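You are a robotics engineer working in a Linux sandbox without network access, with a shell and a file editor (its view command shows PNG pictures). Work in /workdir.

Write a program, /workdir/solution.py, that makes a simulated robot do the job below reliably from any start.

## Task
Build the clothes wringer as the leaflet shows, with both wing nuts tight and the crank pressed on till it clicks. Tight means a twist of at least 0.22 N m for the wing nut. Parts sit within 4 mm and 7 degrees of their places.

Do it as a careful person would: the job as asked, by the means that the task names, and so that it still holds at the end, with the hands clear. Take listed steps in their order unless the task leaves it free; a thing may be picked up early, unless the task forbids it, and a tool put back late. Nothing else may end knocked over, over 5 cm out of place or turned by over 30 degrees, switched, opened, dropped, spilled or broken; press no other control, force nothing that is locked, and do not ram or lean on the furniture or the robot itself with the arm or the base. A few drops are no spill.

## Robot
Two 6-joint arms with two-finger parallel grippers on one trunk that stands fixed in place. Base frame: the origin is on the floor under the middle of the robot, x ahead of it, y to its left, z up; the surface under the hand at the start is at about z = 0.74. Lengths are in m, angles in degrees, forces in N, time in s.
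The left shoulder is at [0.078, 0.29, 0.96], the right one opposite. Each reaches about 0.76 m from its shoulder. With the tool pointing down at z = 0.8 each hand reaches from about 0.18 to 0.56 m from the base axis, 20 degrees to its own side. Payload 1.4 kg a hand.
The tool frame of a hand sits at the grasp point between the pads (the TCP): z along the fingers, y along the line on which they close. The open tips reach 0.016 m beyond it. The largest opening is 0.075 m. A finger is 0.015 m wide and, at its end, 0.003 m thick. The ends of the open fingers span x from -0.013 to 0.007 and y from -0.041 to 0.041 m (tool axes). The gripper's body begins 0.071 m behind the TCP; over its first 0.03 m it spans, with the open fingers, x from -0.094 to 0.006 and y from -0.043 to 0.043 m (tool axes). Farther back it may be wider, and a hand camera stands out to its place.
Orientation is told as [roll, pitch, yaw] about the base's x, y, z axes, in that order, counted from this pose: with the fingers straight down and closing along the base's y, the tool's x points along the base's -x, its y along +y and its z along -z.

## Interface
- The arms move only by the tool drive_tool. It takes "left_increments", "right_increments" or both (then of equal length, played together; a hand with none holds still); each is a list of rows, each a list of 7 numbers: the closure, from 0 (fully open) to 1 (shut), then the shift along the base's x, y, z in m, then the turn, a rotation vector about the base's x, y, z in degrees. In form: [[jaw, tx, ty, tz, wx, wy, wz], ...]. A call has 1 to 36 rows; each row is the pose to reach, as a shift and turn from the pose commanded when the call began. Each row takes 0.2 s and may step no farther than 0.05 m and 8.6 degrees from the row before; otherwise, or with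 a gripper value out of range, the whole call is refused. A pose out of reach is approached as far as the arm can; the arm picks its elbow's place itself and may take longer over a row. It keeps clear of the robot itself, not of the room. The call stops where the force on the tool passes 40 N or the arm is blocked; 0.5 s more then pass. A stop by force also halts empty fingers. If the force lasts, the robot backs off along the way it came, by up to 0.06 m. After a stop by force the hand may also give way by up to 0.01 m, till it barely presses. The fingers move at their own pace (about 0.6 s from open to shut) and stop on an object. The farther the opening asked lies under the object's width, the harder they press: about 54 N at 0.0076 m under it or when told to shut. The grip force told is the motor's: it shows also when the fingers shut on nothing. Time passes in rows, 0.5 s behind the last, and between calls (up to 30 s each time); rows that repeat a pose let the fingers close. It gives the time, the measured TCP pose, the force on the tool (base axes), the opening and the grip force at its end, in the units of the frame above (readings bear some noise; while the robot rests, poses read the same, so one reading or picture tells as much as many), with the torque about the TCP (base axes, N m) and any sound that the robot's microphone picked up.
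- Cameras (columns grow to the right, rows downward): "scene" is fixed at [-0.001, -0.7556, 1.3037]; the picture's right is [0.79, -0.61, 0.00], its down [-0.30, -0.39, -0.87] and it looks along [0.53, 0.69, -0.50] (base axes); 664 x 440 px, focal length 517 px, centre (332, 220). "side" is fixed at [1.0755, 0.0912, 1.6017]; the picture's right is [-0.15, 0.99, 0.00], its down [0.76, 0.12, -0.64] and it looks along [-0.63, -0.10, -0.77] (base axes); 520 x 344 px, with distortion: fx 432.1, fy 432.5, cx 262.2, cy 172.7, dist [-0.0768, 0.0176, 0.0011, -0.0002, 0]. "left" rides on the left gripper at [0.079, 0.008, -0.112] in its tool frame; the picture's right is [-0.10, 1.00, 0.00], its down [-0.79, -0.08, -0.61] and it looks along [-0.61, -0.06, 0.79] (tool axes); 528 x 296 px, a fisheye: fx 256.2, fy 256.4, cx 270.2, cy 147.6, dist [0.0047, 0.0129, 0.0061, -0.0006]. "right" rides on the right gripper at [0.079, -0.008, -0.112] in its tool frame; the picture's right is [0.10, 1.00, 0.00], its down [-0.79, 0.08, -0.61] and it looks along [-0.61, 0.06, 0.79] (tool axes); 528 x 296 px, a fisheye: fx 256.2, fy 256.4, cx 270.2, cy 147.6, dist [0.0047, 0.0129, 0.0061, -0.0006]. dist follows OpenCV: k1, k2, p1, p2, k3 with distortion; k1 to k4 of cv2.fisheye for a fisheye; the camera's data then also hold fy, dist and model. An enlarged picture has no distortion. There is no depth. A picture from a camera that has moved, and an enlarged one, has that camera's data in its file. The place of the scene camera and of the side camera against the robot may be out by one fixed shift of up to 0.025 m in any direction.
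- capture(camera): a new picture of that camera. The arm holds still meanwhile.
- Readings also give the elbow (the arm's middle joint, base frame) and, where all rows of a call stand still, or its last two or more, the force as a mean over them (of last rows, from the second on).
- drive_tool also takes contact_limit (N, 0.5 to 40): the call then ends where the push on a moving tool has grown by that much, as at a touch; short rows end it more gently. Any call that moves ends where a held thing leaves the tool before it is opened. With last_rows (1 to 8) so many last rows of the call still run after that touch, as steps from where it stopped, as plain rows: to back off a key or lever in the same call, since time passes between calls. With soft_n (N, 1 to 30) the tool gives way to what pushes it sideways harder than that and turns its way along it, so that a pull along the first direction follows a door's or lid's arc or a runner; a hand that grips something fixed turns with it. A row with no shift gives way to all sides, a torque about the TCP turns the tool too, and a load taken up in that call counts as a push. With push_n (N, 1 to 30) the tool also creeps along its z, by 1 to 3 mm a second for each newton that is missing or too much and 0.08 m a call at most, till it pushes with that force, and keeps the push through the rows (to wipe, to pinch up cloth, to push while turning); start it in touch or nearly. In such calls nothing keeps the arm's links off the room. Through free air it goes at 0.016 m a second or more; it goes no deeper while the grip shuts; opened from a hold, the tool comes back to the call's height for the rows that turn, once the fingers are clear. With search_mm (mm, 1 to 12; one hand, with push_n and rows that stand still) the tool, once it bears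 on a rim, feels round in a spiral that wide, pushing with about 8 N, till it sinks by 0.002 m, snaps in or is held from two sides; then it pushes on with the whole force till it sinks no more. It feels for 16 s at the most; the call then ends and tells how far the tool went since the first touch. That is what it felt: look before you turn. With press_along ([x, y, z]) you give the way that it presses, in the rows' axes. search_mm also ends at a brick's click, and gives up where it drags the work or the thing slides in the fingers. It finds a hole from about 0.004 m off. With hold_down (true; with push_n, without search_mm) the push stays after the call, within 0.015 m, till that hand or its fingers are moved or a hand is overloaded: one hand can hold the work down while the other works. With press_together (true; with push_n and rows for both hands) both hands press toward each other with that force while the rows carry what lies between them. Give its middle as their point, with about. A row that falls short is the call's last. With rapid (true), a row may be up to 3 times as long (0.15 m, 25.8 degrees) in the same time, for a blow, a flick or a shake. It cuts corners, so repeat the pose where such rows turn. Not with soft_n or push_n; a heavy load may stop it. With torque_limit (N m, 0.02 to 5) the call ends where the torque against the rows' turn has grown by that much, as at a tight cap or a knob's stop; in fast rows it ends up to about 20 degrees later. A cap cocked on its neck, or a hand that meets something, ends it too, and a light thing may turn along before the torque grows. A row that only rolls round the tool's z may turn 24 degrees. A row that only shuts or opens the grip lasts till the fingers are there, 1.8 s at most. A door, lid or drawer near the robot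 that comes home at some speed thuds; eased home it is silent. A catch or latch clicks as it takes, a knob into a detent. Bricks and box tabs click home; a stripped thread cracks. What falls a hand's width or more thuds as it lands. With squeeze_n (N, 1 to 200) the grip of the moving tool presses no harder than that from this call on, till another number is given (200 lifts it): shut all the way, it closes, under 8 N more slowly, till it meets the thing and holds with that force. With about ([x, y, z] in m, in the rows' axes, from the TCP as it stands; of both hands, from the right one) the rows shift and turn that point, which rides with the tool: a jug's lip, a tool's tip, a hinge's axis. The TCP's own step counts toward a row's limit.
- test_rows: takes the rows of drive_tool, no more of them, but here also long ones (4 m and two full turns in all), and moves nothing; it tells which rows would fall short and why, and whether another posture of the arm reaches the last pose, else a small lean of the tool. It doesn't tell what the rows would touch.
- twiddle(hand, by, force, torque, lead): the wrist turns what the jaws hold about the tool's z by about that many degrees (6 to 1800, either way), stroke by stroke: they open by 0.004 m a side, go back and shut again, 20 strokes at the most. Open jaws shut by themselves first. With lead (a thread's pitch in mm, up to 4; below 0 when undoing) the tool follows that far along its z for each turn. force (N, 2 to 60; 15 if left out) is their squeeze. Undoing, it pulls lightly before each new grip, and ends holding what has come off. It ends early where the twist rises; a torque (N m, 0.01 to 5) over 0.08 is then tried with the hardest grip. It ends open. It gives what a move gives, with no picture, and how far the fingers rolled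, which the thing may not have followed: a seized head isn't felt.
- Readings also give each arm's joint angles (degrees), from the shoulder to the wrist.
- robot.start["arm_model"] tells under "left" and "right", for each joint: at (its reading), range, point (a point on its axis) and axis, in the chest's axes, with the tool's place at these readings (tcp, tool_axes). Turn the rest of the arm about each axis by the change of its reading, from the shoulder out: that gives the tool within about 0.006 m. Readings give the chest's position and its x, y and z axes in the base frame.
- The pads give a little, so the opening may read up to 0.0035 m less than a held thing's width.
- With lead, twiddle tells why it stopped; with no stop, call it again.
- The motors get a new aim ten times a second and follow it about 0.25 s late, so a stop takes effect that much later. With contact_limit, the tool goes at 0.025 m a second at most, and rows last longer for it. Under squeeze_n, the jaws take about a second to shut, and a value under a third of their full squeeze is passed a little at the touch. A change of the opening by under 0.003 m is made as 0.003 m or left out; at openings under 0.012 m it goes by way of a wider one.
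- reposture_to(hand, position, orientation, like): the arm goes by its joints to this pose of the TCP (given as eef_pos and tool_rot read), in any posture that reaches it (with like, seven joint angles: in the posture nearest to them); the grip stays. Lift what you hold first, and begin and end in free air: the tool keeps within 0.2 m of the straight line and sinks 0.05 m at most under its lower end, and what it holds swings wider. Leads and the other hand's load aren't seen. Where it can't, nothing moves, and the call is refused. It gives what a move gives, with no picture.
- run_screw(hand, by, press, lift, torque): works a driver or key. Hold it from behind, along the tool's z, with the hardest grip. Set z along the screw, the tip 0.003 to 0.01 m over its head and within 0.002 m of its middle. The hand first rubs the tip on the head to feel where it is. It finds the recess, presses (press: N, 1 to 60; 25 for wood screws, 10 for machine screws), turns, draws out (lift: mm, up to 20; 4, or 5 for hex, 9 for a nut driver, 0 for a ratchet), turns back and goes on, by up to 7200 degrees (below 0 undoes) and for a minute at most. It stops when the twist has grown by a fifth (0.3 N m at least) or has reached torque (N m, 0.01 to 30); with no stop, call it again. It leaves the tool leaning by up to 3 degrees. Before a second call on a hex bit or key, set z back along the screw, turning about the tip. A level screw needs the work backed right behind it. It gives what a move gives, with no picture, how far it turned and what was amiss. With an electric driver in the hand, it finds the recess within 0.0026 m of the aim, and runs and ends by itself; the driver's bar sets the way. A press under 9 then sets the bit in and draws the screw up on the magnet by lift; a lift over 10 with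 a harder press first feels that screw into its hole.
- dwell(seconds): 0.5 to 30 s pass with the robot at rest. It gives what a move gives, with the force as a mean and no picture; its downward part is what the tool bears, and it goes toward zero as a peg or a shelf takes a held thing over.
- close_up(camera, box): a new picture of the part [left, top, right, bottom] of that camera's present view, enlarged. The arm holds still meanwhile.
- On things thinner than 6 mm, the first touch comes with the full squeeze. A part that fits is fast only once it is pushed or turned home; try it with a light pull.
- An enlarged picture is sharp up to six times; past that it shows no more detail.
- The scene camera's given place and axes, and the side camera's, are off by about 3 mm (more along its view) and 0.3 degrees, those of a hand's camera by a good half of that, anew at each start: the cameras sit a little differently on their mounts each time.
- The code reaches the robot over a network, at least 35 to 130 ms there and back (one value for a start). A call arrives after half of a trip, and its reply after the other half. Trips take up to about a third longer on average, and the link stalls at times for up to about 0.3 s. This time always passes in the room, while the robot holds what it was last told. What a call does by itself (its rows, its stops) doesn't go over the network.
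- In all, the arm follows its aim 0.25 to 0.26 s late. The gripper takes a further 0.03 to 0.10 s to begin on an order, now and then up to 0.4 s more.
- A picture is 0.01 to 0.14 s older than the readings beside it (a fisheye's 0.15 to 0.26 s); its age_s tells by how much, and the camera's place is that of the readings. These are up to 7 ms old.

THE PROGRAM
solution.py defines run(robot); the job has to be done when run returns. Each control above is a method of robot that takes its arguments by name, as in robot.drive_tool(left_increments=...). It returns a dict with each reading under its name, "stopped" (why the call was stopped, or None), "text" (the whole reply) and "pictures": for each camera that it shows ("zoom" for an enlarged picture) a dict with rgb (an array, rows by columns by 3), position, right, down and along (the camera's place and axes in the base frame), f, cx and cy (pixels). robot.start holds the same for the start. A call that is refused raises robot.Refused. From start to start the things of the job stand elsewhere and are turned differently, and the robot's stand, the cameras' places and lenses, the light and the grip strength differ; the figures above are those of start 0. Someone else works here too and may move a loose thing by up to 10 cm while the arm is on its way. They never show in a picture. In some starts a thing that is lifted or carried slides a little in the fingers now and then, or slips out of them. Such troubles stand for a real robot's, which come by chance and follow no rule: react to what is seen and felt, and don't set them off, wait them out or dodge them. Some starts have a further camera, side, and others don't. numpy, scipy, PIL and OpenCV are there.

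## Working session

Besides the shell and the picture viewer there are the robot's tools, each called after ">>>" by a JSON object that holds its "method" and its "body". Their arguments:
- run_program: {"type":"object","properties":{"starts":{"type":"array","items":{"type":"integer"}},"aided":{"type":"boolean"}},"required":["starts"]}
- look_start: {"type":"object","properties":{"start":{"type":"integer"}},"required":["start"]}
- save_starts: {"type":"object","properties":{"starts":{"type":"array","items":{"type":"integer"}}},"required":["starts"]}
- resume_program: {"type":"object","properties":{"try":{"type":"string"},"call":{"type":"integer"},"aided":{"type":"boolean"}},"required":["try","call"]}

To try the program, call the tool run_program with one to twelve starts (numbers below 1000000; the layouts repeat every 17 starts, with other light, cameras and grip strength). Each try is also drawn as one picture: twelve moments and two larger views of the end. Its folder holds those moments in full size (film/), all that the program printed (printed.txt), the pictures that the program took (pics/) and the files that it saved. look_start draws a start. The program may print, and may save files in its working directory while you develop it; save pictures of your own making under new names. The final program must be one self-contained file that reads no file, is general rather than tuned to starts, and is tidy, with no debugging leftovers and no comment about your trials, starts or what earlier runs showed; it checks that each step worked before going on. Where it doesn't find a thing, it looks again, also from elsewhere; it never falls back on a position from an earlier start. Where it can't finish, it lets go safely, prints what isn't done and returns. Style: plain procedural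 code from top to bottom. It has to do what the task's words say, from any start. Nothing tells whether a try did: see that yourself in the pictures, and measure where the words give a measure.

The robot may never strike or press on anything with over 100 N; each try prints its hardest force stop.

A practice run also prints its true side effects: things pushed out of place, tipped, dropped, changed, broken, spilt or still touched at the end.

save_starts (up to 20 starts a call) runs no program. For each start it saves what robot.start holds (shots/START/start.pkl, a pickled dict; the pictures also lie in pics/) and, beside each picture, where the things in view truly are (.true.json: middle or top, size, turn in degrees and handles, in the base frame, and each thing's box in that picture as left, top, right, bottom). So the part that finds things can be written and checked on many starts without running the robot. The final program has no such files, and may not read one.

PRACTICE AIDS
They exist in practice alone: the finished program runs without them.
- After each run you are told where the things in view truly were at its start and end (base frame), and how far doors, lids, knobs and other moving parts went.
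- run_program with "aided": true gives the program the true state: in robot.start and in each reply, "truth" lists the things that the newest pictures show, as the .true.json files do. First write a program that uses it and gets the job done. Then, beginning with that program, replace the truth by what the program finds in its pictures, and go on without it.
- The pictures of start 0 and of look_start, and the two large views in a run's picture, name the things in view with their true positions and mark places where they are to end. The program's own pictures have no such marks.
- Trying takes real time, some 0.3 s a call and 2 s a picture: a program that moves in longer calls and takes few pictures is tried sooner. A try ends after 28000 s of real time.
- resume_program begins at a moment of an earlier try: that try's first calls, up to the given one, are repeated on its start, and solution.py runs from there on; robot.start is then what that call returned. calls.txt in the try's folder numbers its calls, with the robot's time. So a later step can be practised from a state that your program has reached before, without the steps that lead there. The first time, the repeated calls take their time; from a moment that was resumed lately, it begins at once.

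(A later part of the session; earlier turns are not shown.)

```bash
cd /workdir && cat src/50_motion.py
```

```text
# ---------------------------------------------------------------- moving

def follow_play(arm, commands):
    """Keeps track of the side of its play on which each joint will lie after these commands."""
    motor = arm.joints
    for joints in joints_for(arm, np.array(commands)) - arm.sag:
        step = motor.clip(joints - LAG - 0.1, joints + LAG + 0.1) - motor
        motor, arm.play = motor + step, (arm.play + step / PLAY).clip(-1, 1)


def yielding(arm, joints, points, force):
    """By how many degrees the soft joints give way, in each of many postures, when a point of the hand pushes with a force."""
    links = link_poses(arm, joints)
    links[6] = links[6] @ pose(-TCP_ASIDE * X)
    torques = [(link[:, :3, :3] @ axis * np.cross(points - link[:, :3, 3], force)).sum(1) for link, axis in zip(links[1:], AXES)]
    return np.transpose(torques) / STIFFNESS


def braced(arm, commands):
    """The commands, changed by as much as the joints give way under the load that the hand bears or is to exert."""
    tools = np.array(commands)
    joints = joints_for(arm, tools)
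    loads = [(apply(thing.pose, thing.model.centre), thing.borne * Z) for thing in held_by(arm)]
    loads += [(0 * Z, HAND_WEIGHT * Z)] + arm.thrusts
    joints = joints + sum(yielding(arm, joints, apply(tools, point[None])[:, 0], force) for point, force in loads)
    return list(tool_at(arm, joints.clip(JOINT_LOW - 1, JOINT_HIGH + 1)))


def drive(arm, commands, pace=0.04, **options):
    """Leads the arm through commanded poses, at most pace (m) a row. Returns why it was stopped, if it was."""
    follow_play(arm, commands)
    path, corners = [], braced(arm, commands)
    for start, end in zip([arm.sent] + corners, corners):
        length, angle = gap(start, end)
        count = int(max(length / pace, angle / min(7.5, 400 * pace))) + 1
        path += [blend(start, end, step / count) for step in range(1, count + 1)]
    while path:
        count = next((n for n, place in enumerate(path) if n == 36 or gap(place, arm.sent)[1] > 95), len(path))
        closure = float(np.clip(1 - arm.opening / OPENING, 0, 1))
        rows = [[closure, *np.concatenate(difference(place, arm.sent)).tolist()] for place in path[:count]]
        reply = cell.robot.drive_tool(**{arm.name + '_increments': rows}, **options)
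        take_readings(reply)
        if reply['stopped']:
            for either in cell.arms:
                either.command, either.sent, either.thrusts = either.reading, either.reading, []
            return reply['stopped']
        if 'out of reach' in reply['text']:
            arm.command = tool_at(arm, arm.joints + arm.sag)
            arm.sent = braced(arm, [arm.command])[0]
            return 'a pose was out of reach'
        arm.sent, path = path[count - 1], path[count:]
    arm.command = commands[-1]
    return None


def drive_freely(arm, commands, pace=0.04):
    stopped = drive(arm, commands, pace)
    if stopped:
        raise RuntimeError(f'the {arm.name} arm was stopped: {stopped}')


def set_jaws(arm, opening, **options):
    arm.opening = min(opening, OPENING)
    drive(arm, [arm.command], **options)


def joint_line(start, end, step=5):
    return np.linspace(start, end, int(np.abs(end - start).max() / step) + 2)[1:]


def leading(arm, postures):
    """Commands that lead each joint by its sag and by the lag that its friction gives, and the joints' last ways."""
    ways = np.zeros(6)
    last, commands = arm.joints, []
    lead = joints_for(arm, arm.command) - arm.joints
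    for joints in postures:
        moving = np.abs(joints - last) > 0.15
        ways, last = np.where(moving, np.sign(joints - last), ways), np.where(moving, joints, last)
        commands.append(tool_at(arm, joints + np.where(ways == 0, lead, arm.sag + ways * LAG)))
    return commands, ways


def learn_sag(arm, missed):
    """Takes over most of what the joints missed, but little of a miss so wide that something must have been in the way."""
    arm.sag = arm.sag + 0.7 * missed / max(1, gap(tool_at(arm, arm.joints + missed), arm.reading)[0] / 0.008, np.abs(missed).max() / 5)


def limit_sag(arm):
    """A large sag only holds for the posture in which it was learnt."""
    arm.sag = arm.sag / max(1, np.abs(arm.sag).max())


def follow(arm, postures, pace=0.04):
    """Moves through joint postures in free air."""
    commands, ways = leading(arm, postures)
    drive_freely(arm, commands + commands[-1:], pace)
    if gap(arm.reading, tool_at(arm, postures[-1]))[0] > 0.02:
        relax(arm)
        raise RuntimeError(f'the {arm.name} arm fell short of its goal')
    learn_sag(arm, np.abs(ways) * (postures[-1] - arm.joints))


def glide(arm, *targets, pace=0.02):
    """Moves the tool along straight lines through true poses."""
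    start, postures = arm.reading, []
    for target in targets:
        end = reading_for(arm, target)
        length, angle = gap(start, end)
        count = int(max(length / pace, angle / 6)) + 1
        postures += [joints_for(arm, blend(start, end, step / count)) for step in range(1, count + 1)]
        start = end
    follow(arm, postures, 1.5 * pace)


def work(arm, targets, pace=0.04, **options):
    """Moves the tool through true poses while it is in touch with something. Returns why it was stopped, if it was."""
    return drive(arm, leading(arm, [joints_for(arm, reading_for(arm, target)) for target in targets])[0], pace, **options)


def relax(arm):
    """Takes the push off the tool where it stands."""
    arm.thrusts = []
    limit_sag(arm)
    drive(arm, [tool_at(arm, arm.joints + arm.sag)] * 2, 0.01)


def settle(arm, target, way=-Z, run_up=0.014):
    """Brings the tool to a true pose with a slow run-up along the way.

    The joints stick, slip and have play. They only come to rest alike if they always arrive from the same side.
    """
    wanted = reading_for(arm, target)
    run = joints_for(arm, wanted) - joints_for(arm, shifted(wanted, -run_up * way))
    ways = np.where(np.abs(run) > 0.1, np.sign(run), (1, 1, 1, 1, -1, -1))
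    play, arm.play = arm.play, ways
    joints = joints_for(arm, reading_for(arm, target))
    arm.play = play
    run = ways * np.maximum(np.abs(run), 2 * PLAY + 0.25)
    aim = joints + arm.sag + ways * LAG
    start = aim - run - 2 * ways * LAG
    drive_freely(arm, [tool_at(arm, posture) for posture in (start, start, *(aim - share * run for share in (0.7, 0.45, 0.25, 0.1, 0, 0)))])
    learn_sag(arm, joints - arm.joints)


def surroundings(arm, but=()):
    """The bodies that the arm must keep clear of."""
    things = [thing for thing in cell.things if thing.holder is not arm and not any(thing is other for other in but)]
    return bodies_of(things) + cell.fixtures + arm_bodies(other_arm(arm))


def height_of(movers, places):
    """The height of the movers' lowest corner at each place."""
    corners = np.vstack([apply(offset, model.corners) for model, offset in movers])
    return (places[:, 2, :3] @ corners.T).min(1) + places[:, 2, 3]


def room_along(arm, postures, width=None):
    """The clearance of the arm, with what it holds, at each of the postures."""
    links = link_poses(arm, np.array(postures))
    tools = true_pose(arm, links[6])
    movers = gripper(arm.width if width is None else width) + [(thing.model, thing.pose) for thing in held_by(arm)]
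    obstacles = surroundings(arm)
    cap = 0.025
    return np.minimum.reduce([clearance(movers, tools, obstacles, cap), height_of(movers, tools) - cell.table - 8 * MM,
                              clearance([(WRIST, np.eye(4))], links[4], obstacles, cap),
                              clearance([(FOREARM, np.eye(4))], links[3], arm_bodies(other_arm(arm)), cap)])


def wind_out(arm, reading):
    """Postures that lead from a pose toward the open space before the robot, each step to where there is most room."""
    steps, run = 0.016 * unit(np.delete(block(*[(-1, 0, 1)] * 3), 13, axis=0)), []
    way = unit((0.27, reading[1, 3] / 2 + 0.1 * arm.side, 1.1) - reading[:3, 3])
    for _ in range(20):
        postures = joints_for(arm, shifted(reading, steps))
        merits = 10 * np.log(room_along(arm, postures).clip(0, 0.02) + 2 * MM) + leeway(postures).clip(None, 3) + 250 * steps @ way
        reading = shifted(reading, steps[merits.argmax()])
        run.append(postures[merits.argmax()])
    return np.array(run)


def ways_off(arm, reading, winding):
    """Runs of postures that lead from a pose into more open space: straight, upward after a step aside, or winding."""
    back = -reading[:3, 2]
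    homeward = unit((arm.foot - reading[:3, 3]) * (1, 1, 0))
    shifts = (0.04 * Z, 0.05 * back, 0.1 * Z, 0.07 * (Z + homeward), 0.11 * back, 0.18 * Z, 0.05 * Z - 0.12 * X,
              0.1 * Z - 0.18 * X, 0.15 * Z + 0.1 * homeward, 0.25 * Z + 0.1 * homeward, 0.12 * Z + 0.2 * homeward)
    paths = [np.outer((0.25, 0.5, 0.75, 1), shift) for shift in shifts]
    paths += [step + np.outer((0, 0.05, 0.1, 0.15), Z) for step in (0.03 * X, -0.03 * X, 0.04 * back)]
    runs = [joints_for(arm, shifted(reading, path)) for path in paths]
    if winding:
        wound = wind_out(arm, reading)
        runs += [wound[:count] for count in (4, 8, 14, 20)]
    return [[]] + [list(run) for run in runs if leeway(run).min() > -3]


def route(arm, goal, worst=150):
    """The joint postures of a short and roomy way to a true pose, or None if all ways are worse than allowed."""
    start, end = arm.joints, joints_for(arm, reading_for(arm, goal))
    if leeway(end) < -4:
        return None
    ends = tool_at(arm, np.array([start, end]))
    tight = room_along(arm, [start, end])
    marks = np.array([(0, 0, 0), (0.05, 0, -0.06), (-0.05, 0.04, -0.06)])

    def lines(corners):
        return np.vstack([joint_line(a, b, 2.0) for a, b in zip(corners, corners[1:])])

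    def length(corners):
        return np.abs(np.diff(corners, axis=0)[:, :4]).max(1).sum()

    def narrowness(corners, every=1):
        """A cost for passing near things, other than by leaving or entering the two ends."""
        if len(corners) == 1:
            return 0.0
        postures = lines(corners)[::-every]
        away = np.linalg.norm(apply(tool_at(arm, postures), marks)[:, None] - apply(ends, marks), axis=3).max(2)
        room = room_along(arm, postures)
        least = room[room < (np.minimum(tight, 0.012) - 2.5 * MM + np.maximum(0.12 * away, 0.3 * away - 0.006)).min(1)].min(initial=0.02)
        return 1 / max(least + 2 * MM, 1e-9) - 1 / 0.022

    outs = [(run, narrowness(run)) for run in ([start] + run for run in ways_off(arm, ends[0], worst > 200))]
    ins = [(run, narrowness(run)) for run in (run[::-1] + [end] for run in ways_off(arm, ends[1], worst > 200))]
    plans = []
    for out, leaving in outs:
        for into, entering in ins:
            middle = (out[-1] + into[0]) / 2
            raised = np.r_[middle[0], -15, 80, 85, middle[4:]]
            for via in ([], [(middle + raised) / 2], [raised]):
                plans.append((length(out + via + into) + leaving + entering + 10 * len(via), out, via, into))
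    best, limit = None, length([start, end]) + worst
    for cost, out, via, into in sorted(plans, key=lambda plan: plan[0]):
        crossing = [out[-1], *via, into[0]]
        if cost < limit and cost + narrowness(crossing, 6) < limit and cost + narrowness(crossing) < limit:
            best, limit = out + via + into, cost + narrowness(crossing)
    return None if best is None else lines(best)


def travel(arm, goal, postures=None):
    """Moves along a route, the slower the less room it has."""
    for worst in (90, 1500):
        postures = route(arm, goal, worst) if postures is None else postures
    if postures is None:
        raise RuntimeError(f'no clear way for the {arm.name} arm')
    limit_sag(arm)
    postures = np.vstack([arm.joints, postures])
    points = tool_at(arm, postures)
    steps = np.array([max(length / 0.035, angle / 6.5) for length, angle in map(gap, points, points[1:])])
    room = minimum_filter1d(room_along(arm, postures), 4)[1:]
    times = np.r_[0, np.cumsum(steps / np.interp(room, (0.003, 0.012, 0.024), (0.16, 0.33, 1)))]
    moments = np.linspace(0, times[-1], int(times[-1]) + 2)[1:]
    follow(arm, np.column_stack([np.interp(moments, times, column) for column in postures.T]), 0.048)


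def rest_pose(arm):
    return tool_pose((0.27, 0.42 * arm.side, 1.05), 20, 25 * arm.side)


def park(arm):
    """Brings the arm to its rest, and before it the other one if that is in the way."""
    if gap(true_pose(arm), rest_pose(arm))[0] > 0.04:
        postures = route(arm, rest_pose(arm), 120)
        postures = route(arm, rest_pose(arm), 300) if postures is None else postures
        if postures is None and gap(true_pose(other_arm(arm)), rest_pose(other_arm(arm)))[0] > 0.04:
            travel(other_arm(arm), rest_pose(other_arm(arm)))
        travel(arm, rest_pose(arm), postures)
```

```bash
cd /workdir && cat src/90_fitting.py
```

```text
# ---------------------------------------------------------------- fitting parts into their seats

FASTENERS = {'wing nut': 7 * MM, 'crank': 10 * MM}
OVER_BEARINGS = 26 * MM


def site_points(seat, level):
    """The seat's sites with the part at that distance from its place."""
    return apply(cell.frame.pose, apply(seat.place, seat.sites) - level * seat.way)


def across(seat, vectors):
    """The two components, in the frame's axes, that lie across the seat's way."""
    return np.delete(vectors, np.abs(seat.way).argmax(), axis=-1)


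def vagueness(seat, spread):
    """How large a spread of a site's place is against the seat's aim, and along the way against 2 mm."""
    axes = cell.frame.pose[:3, :3]
    sizes = np.sqrt(np.diag(axes.T @ spread[:3, :3] @ axes))
    return max(*across(seat, sizes) / seat.aim, sizes @ np.abs(seat.way) / (2 * MM))


def vantages(arm, thing, seat, level):
    """For a near and a far look at a part before its seat: the point looked at, the distance, the sides and their costs.

    A side costs the more, the less it would tell of how the part lies to its seat, and if it has been tried.
    """
    points, screens = site_points(seat, level), arm_bodies(other_arm(arm))
    sides = directions((22, 40, 60, 78), 180 - arm.side * np.arange(-60, 121, 15))
    for distance in np.array([0.22, 0.29]) + 0.4 * np.ptp(points[:, 1]):
        eyes = points.mean(0) + distance * np.array(sides)
        costs = sum((10 * (np.linalg.norm(eyes - eye, axis=1) < 0.12) for eye in seat.eyes), np.zeros(len(eyes)))
        for point in points:
            belief = inverse(doubt_against_frame(thing, point) + spread_of(0.7 * MM, 0.3))
            for number, eye in enumerate(eyes):
                blur = sum(blur_from(eye, point, body, screens) for body in (cell.frame, thing))
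                costs[number] += 25 * np.log(vagueness(seat, inverse(belief + inverse(blur)))) / len(points)
        yield points.mean(0), distance, sides, costs


def post_camera(arm, seat, looks, avoid=()):
    """Brings a hand's camera to the first of the looks that it can reach. Tells whether there was one."""
    posted = any(look_from(arm, *look, avoid) for look in looks)
    seat.eyes += [eye_of(arm)] * posted
    return posted


def post_watcher(arm, thing, seat, level):
    """Has the other hand watch the held part and the frame, out of the working hand's way. Tells whether it sees the frame."""
    watcher, last = other_arm(arm), part_at(seat, seat.height) @ inverse(thing.pose)
    tools = [last, last @ pose(-0.06 * Z), shifted(last, 0.06 * Z)]
    if thing.kind == 'wing nut':
        tools += [about(cell.frame.pose @ seat.place, turn(Z, -angle)) @ last for angle in (STROKE / 2, STROKE)]
    avoid = [body for tool in tools for body in arm_bodies(arm, tool, 0.06)]
    for _ in range(2):
        if post_camera(watcher, seat, vantages(watcher, thing, seat, level), avoid):
            if 'frame' in measure([watcher], thing, seat, level, 0.2) | measure([watcher], thing, seat, level):
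                return True
    return False


def measure(cameras, thing, seat, level, radius=0.06):
    """Looks at the frame and the part at the seat's sites. Returns the kinds of those that were seen."""
    points = site_points(seat, level)
    seen = set()
    for camera in cameras:
        screens = bodies_of([cell.frame]) + [body for arm in cell.arms for body in arm_bodies(arm)[:3]]
        shown = [point for point in points if in_lens(camera, point)[1]
                 and screened(screens, eye_of(camera), point + block((-15, 15), (-15, 15), (5, 20)) * MM).mean() < 0.8]
        close = shown and radius < 0.1 and seat.kind != 'drip pan'
        for point, reach in [(point, radius) for point in shown] if close else [(points.mean(0), 0.2)]:
            view = snap(camera, point, reach)
            seen |= {body.kind for body, least in ((cell.frame, 6), (thing, 3)) if observe(view, body, least)}
    return seen


def part_at(seat, level):
    """The pose that is aimed at for the part at that distance from its place."""
    return cell.frame.pose @ shifted(seat.goal, seat.aside - level * seat.way)


def offsets(thing, seat, level):
    """How far the part's sites lie from where they are aimed at for a level, in the frame's axes."""
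    symmetry = min(symmetries(thing.kind), key=lambda symmetry: gap(seat.place @ symmetry, seat.goal)[1])
    sites = apply(inverse(symmetry), seat.sites)
    return (apply(place_of(thing), sites) - apply(part_at(seat, level), sites)) @ cell.frame.pose[:3, :3]


def level_of(thing, seat):
    """How far the part's hindmost site has still to go."""
    return (-offsets(thing, seat, 0) @ seat.way).max()


def line_up(arm, thing, seat, cameras, level):
    for _ in range(6):
        tool = part_at(seat, level) @ inverse(thing.pose)
        if clearance(gripper(arm.width), tool[None], obstacles_for(thing))[0] < -MM:
            raise RuntimeError(f'the {thing.kind} has shifted in the fingers')
        settle(arm, tool, cell.frame.pose[:3, :3] @ seat.way)
        if thing.kind not in measure(cameras, thing, seat, level):
            check_hold(arm, thing)
        if (np.abs(across(seat, offsets(thing, seat, level))) < seat.aim).all():
            break


def rub(arm, thing, seat, radius):
    """Leads a plank round a small circle while it bears lightly on its pins, so that its holes drop over them."""
    tool = part_at(seat, seat.mouth - 5 * MM) @ inverse(thing.pose)
    circle = [shifted(tool, radius * rot(Z, angle) @ X) for angle in range(0, 420, 30)]
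    work(arm, circle + [tool] * 2, 0.002)


def ease_in(arm, thing, seat, cameras, level):
    """Moves the part on to a level, a large one with more pushes if it lags. Tells whether its guides have taken it."""
    way = cell.frame.pose[:3, :3] @ seat.way
    for push in range(4 if thing.kind in PLANKS else 1 + (thing.kind in LARGE_PARTS and thing.kind != 'crank')):
        if thing.kind in PLANKS and push and level_of(thing, seat) > seat.mouth - 4 * MM:
            rub(arm, thing, seat, (0.5 + 1.5 * push) * MM)
            work(arm, [part_at(seat, level) @ inverse(thing.pose)] * 2, 0.002)
        else:
            drive(arm, [shifted(arm.command, (level_of(thing, seat) - level) * way)] * 3, 0.002)
        measure(cameras, thing, seat, level)
        if level_of(thing, seat) < level + (2 + 3 * (push > 0)) * MM:
            break
    if thing.kind == 'wing nut':
        return start_thread(arm, seat, part_at(seat, seat.height) @ inverse(thing.pose))
    if thing.kind == 'crank':
        return slide_on(arm, thing, seat, cameras)
    return level_of(thing, seat) < max(seat.mouth - 4 * MM, level + 2 * MM)


def slide_on(arm, crank, seat, cameras):
    """Pushes the held crank lightly along the shaft. Tells whether it got so far that it will hang there."""
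    for force in (1.5, 3, 4.5, 6):
        if level_of(crank, seat) < seat.height:
            break
        arm.thrusts = [(crank.pose[:3, 3], force * cell.frame.pose[:3, 1])]
        drive(arm, [arm.command] * 3, 0.003)
        measure(cameras, crank, seat, seat.height)
    relax(arm)
    return level_of(crank, seat) < seat.height + 3 * MM


def lower(arm, distance):
    """Lowers a held part between its guides in short stretches, until it has gone so far or sticks."""
    start = true_pose(arm)
    for depth in np.linspace(0, distance, int(distance / 0.02) + 2)[1:]:
        target = shifted(start, -depth * Z)
        if work(arm, [target] * 2, 0.007) or gap(true_pose(arm), target)[0] > 0.008:
            return relax(arm)


def insert(arm, thing, seat):
    """Lines the held part up before its seat, eases it in as far as the height of its release and lets go.

    If it lands on its guides instead, it is lifted and tried again, aimed a little aside.
    """
    def tool(level):
        return part_at(seat, level) @ inverse(thing.pose)

    park(other_arm(arm))
    seat.aside, hover, entered = np.zeros(3), seat.mouth + 4 * MM, max(seat.height, seat.mouth - 0.01)
    arm.tried.append(tool(seat.height))
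    travel(arm, tool(hover + 0.014))
    check_hold(arm, thing)
    seen = measure([arm], thing, seat, hover + 0.014)
    cameras = [other_arm(arm)] * post_watcher(arm, thing, seat, hover + 0.014) + [arm]
    if 'frame' not in seen and len(cameras) < 2:
        raise RuntimeError('the frame is not seen where it was')
    for attempt in range(5):
        line_up(arm, thing, seat, cameras, hover)
        if ease_in(arm, thing, seat, cameras, entered):
            break
        miss = offsets(thing, seat, hover).mean(0) * (1 - np.abs(seat.way))
        seat.aside = rot(seat.way, 120) @ seat.aside if attempt else -seat.aim.mean() * unit(miss)
        glide(arm, shifted(true_pose(arm), -0.015 * cell.frame.pose[:3, :3] @ seat.way), pace=0.005)
        check_hold(arm, thing)
    else:
        raise RuntimeError(f'the {thing.kind} does not go in')
    seat.aside = np.zeros(3)
    if 'roller' in thing.kind:
        lower(arm, level_of(thing, seat) - OVER_BEARINGS - 0.014)
        line_up(arm, thing, seat, cameras, OVER_BEARINGS)
        entered = OVER_BEARINGS
    if seat.height < entered and thing.kind != 'crank':
        lower(arm, np.clip(level_of(thing, seat), entered - 5 * MM, entered + 3 * MM) - seat.height)
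    if thing.borne > 2:
        thing.borne = 0.0
        limit_sag(arm)
        drive(arm, [arm.command] * 2, 0.004)
    hand_over(thing, cell.frame)
    if thing.kind in FASTENERS:
        seat.goal = pose(seat.place[:3, 3], thing.pose[:3, :3])
    else:
        thing.pose = seat.goal = min(seat.place @ symmetries(thing.kind), key=lambda place: gap(place, seat.goal)[1])
    seat.part = thing
    let_go(arm, thing.width)
    check_seat(seat, cameras)


def sits(seat, cameras):
    """Whether the cameras show the part in its seat; a fastener need only be started."""
    thing, rest = seat.part, FASTENERS.get(seat.kind, 0)
    thing.pose = shifted(seat.goal, -rest / 2 * seat.way)
    doubt = 1.5 * MM + np.abs(seat.way) * rest / 3
    if thing.kind == 'wing nut':
        seen = any([look_at_nut(camera, thing, doubt) for camera in cameras])
    else:
        take_up(thing, doubt, 1.5)
        seen = thing.kind in measure(cameras, thing, seat, rest / 2)
    upright = 'roller' in thing.kind or rest or abs(thing.pose[2, 2]) > np.cos(np.radians(6))
    shift = apply(thing.pose, thing.model.centre) - apply(seat.goal, thing.model.centre) if not rest else offsets(thing, seat, 0)[0]
    return (seen and upright and -3 * MM < level_of(thing, seat) < rest + 2.5 * MM
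            and np.linalg.norm(across(seat, shift)) < 3.8 * MM and np.abs(across(seat, offsets(thing, seat, 0))).max() < 6 * MM)


def check_seat(seat, cameras):
    """Makes sure that the part sits, if need be by looks from elsewhere. If it doesn't, it is a loose part again."""
    def evidence(level):
        thing.pose = shifted(seat.goal, -level * seat.way)
        take_up(thing, 4 * MM, min(8, 0.4 / thing.model.size))
        return sum(fit_in(view, thing, cell.doubt).evidence for view in views)

    if cameras and sits(seat, cameras):
        return
    thing, views = seat.part, []
    arm = cell.arms[int(seat.place[1, 3] < 0)]
    for arm in (arm, arm, other_arm(arm)):
        thing.pose = shifted(seat.goal, -seat.mouth * seat.way)
        park(other_arm(arm))
        thing.pose = seat.goal
        take_up(thing, 4 * MM, 2)
        looks = list(vantages(arm, thing, seat, 0))
        thing.pose = shifted(seat.goal, -seat.mouth * seat.way)
        if post_camera(arm, seat, looks):
            views.append(snap(arm, site_points(seat, seat.mouth / 2).mean(0), thing.model.size + seat.mouth / 2 + 0.03))
            observe(views[-1], cell.frame, 6)
            if sits(seat, [arm]):
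                return
    evidence(max(np.arange(0, seat.mouth + 0.012, 0.008), key=evidence))
    seat.part = None
    if not sum(observe(view, thing, 8) for view in views):
        lose(thing, 'is not in its seat')
    hand_over(thing, None)
    raise RuntimeError(f'the {thing.kind} sits amiss')
```

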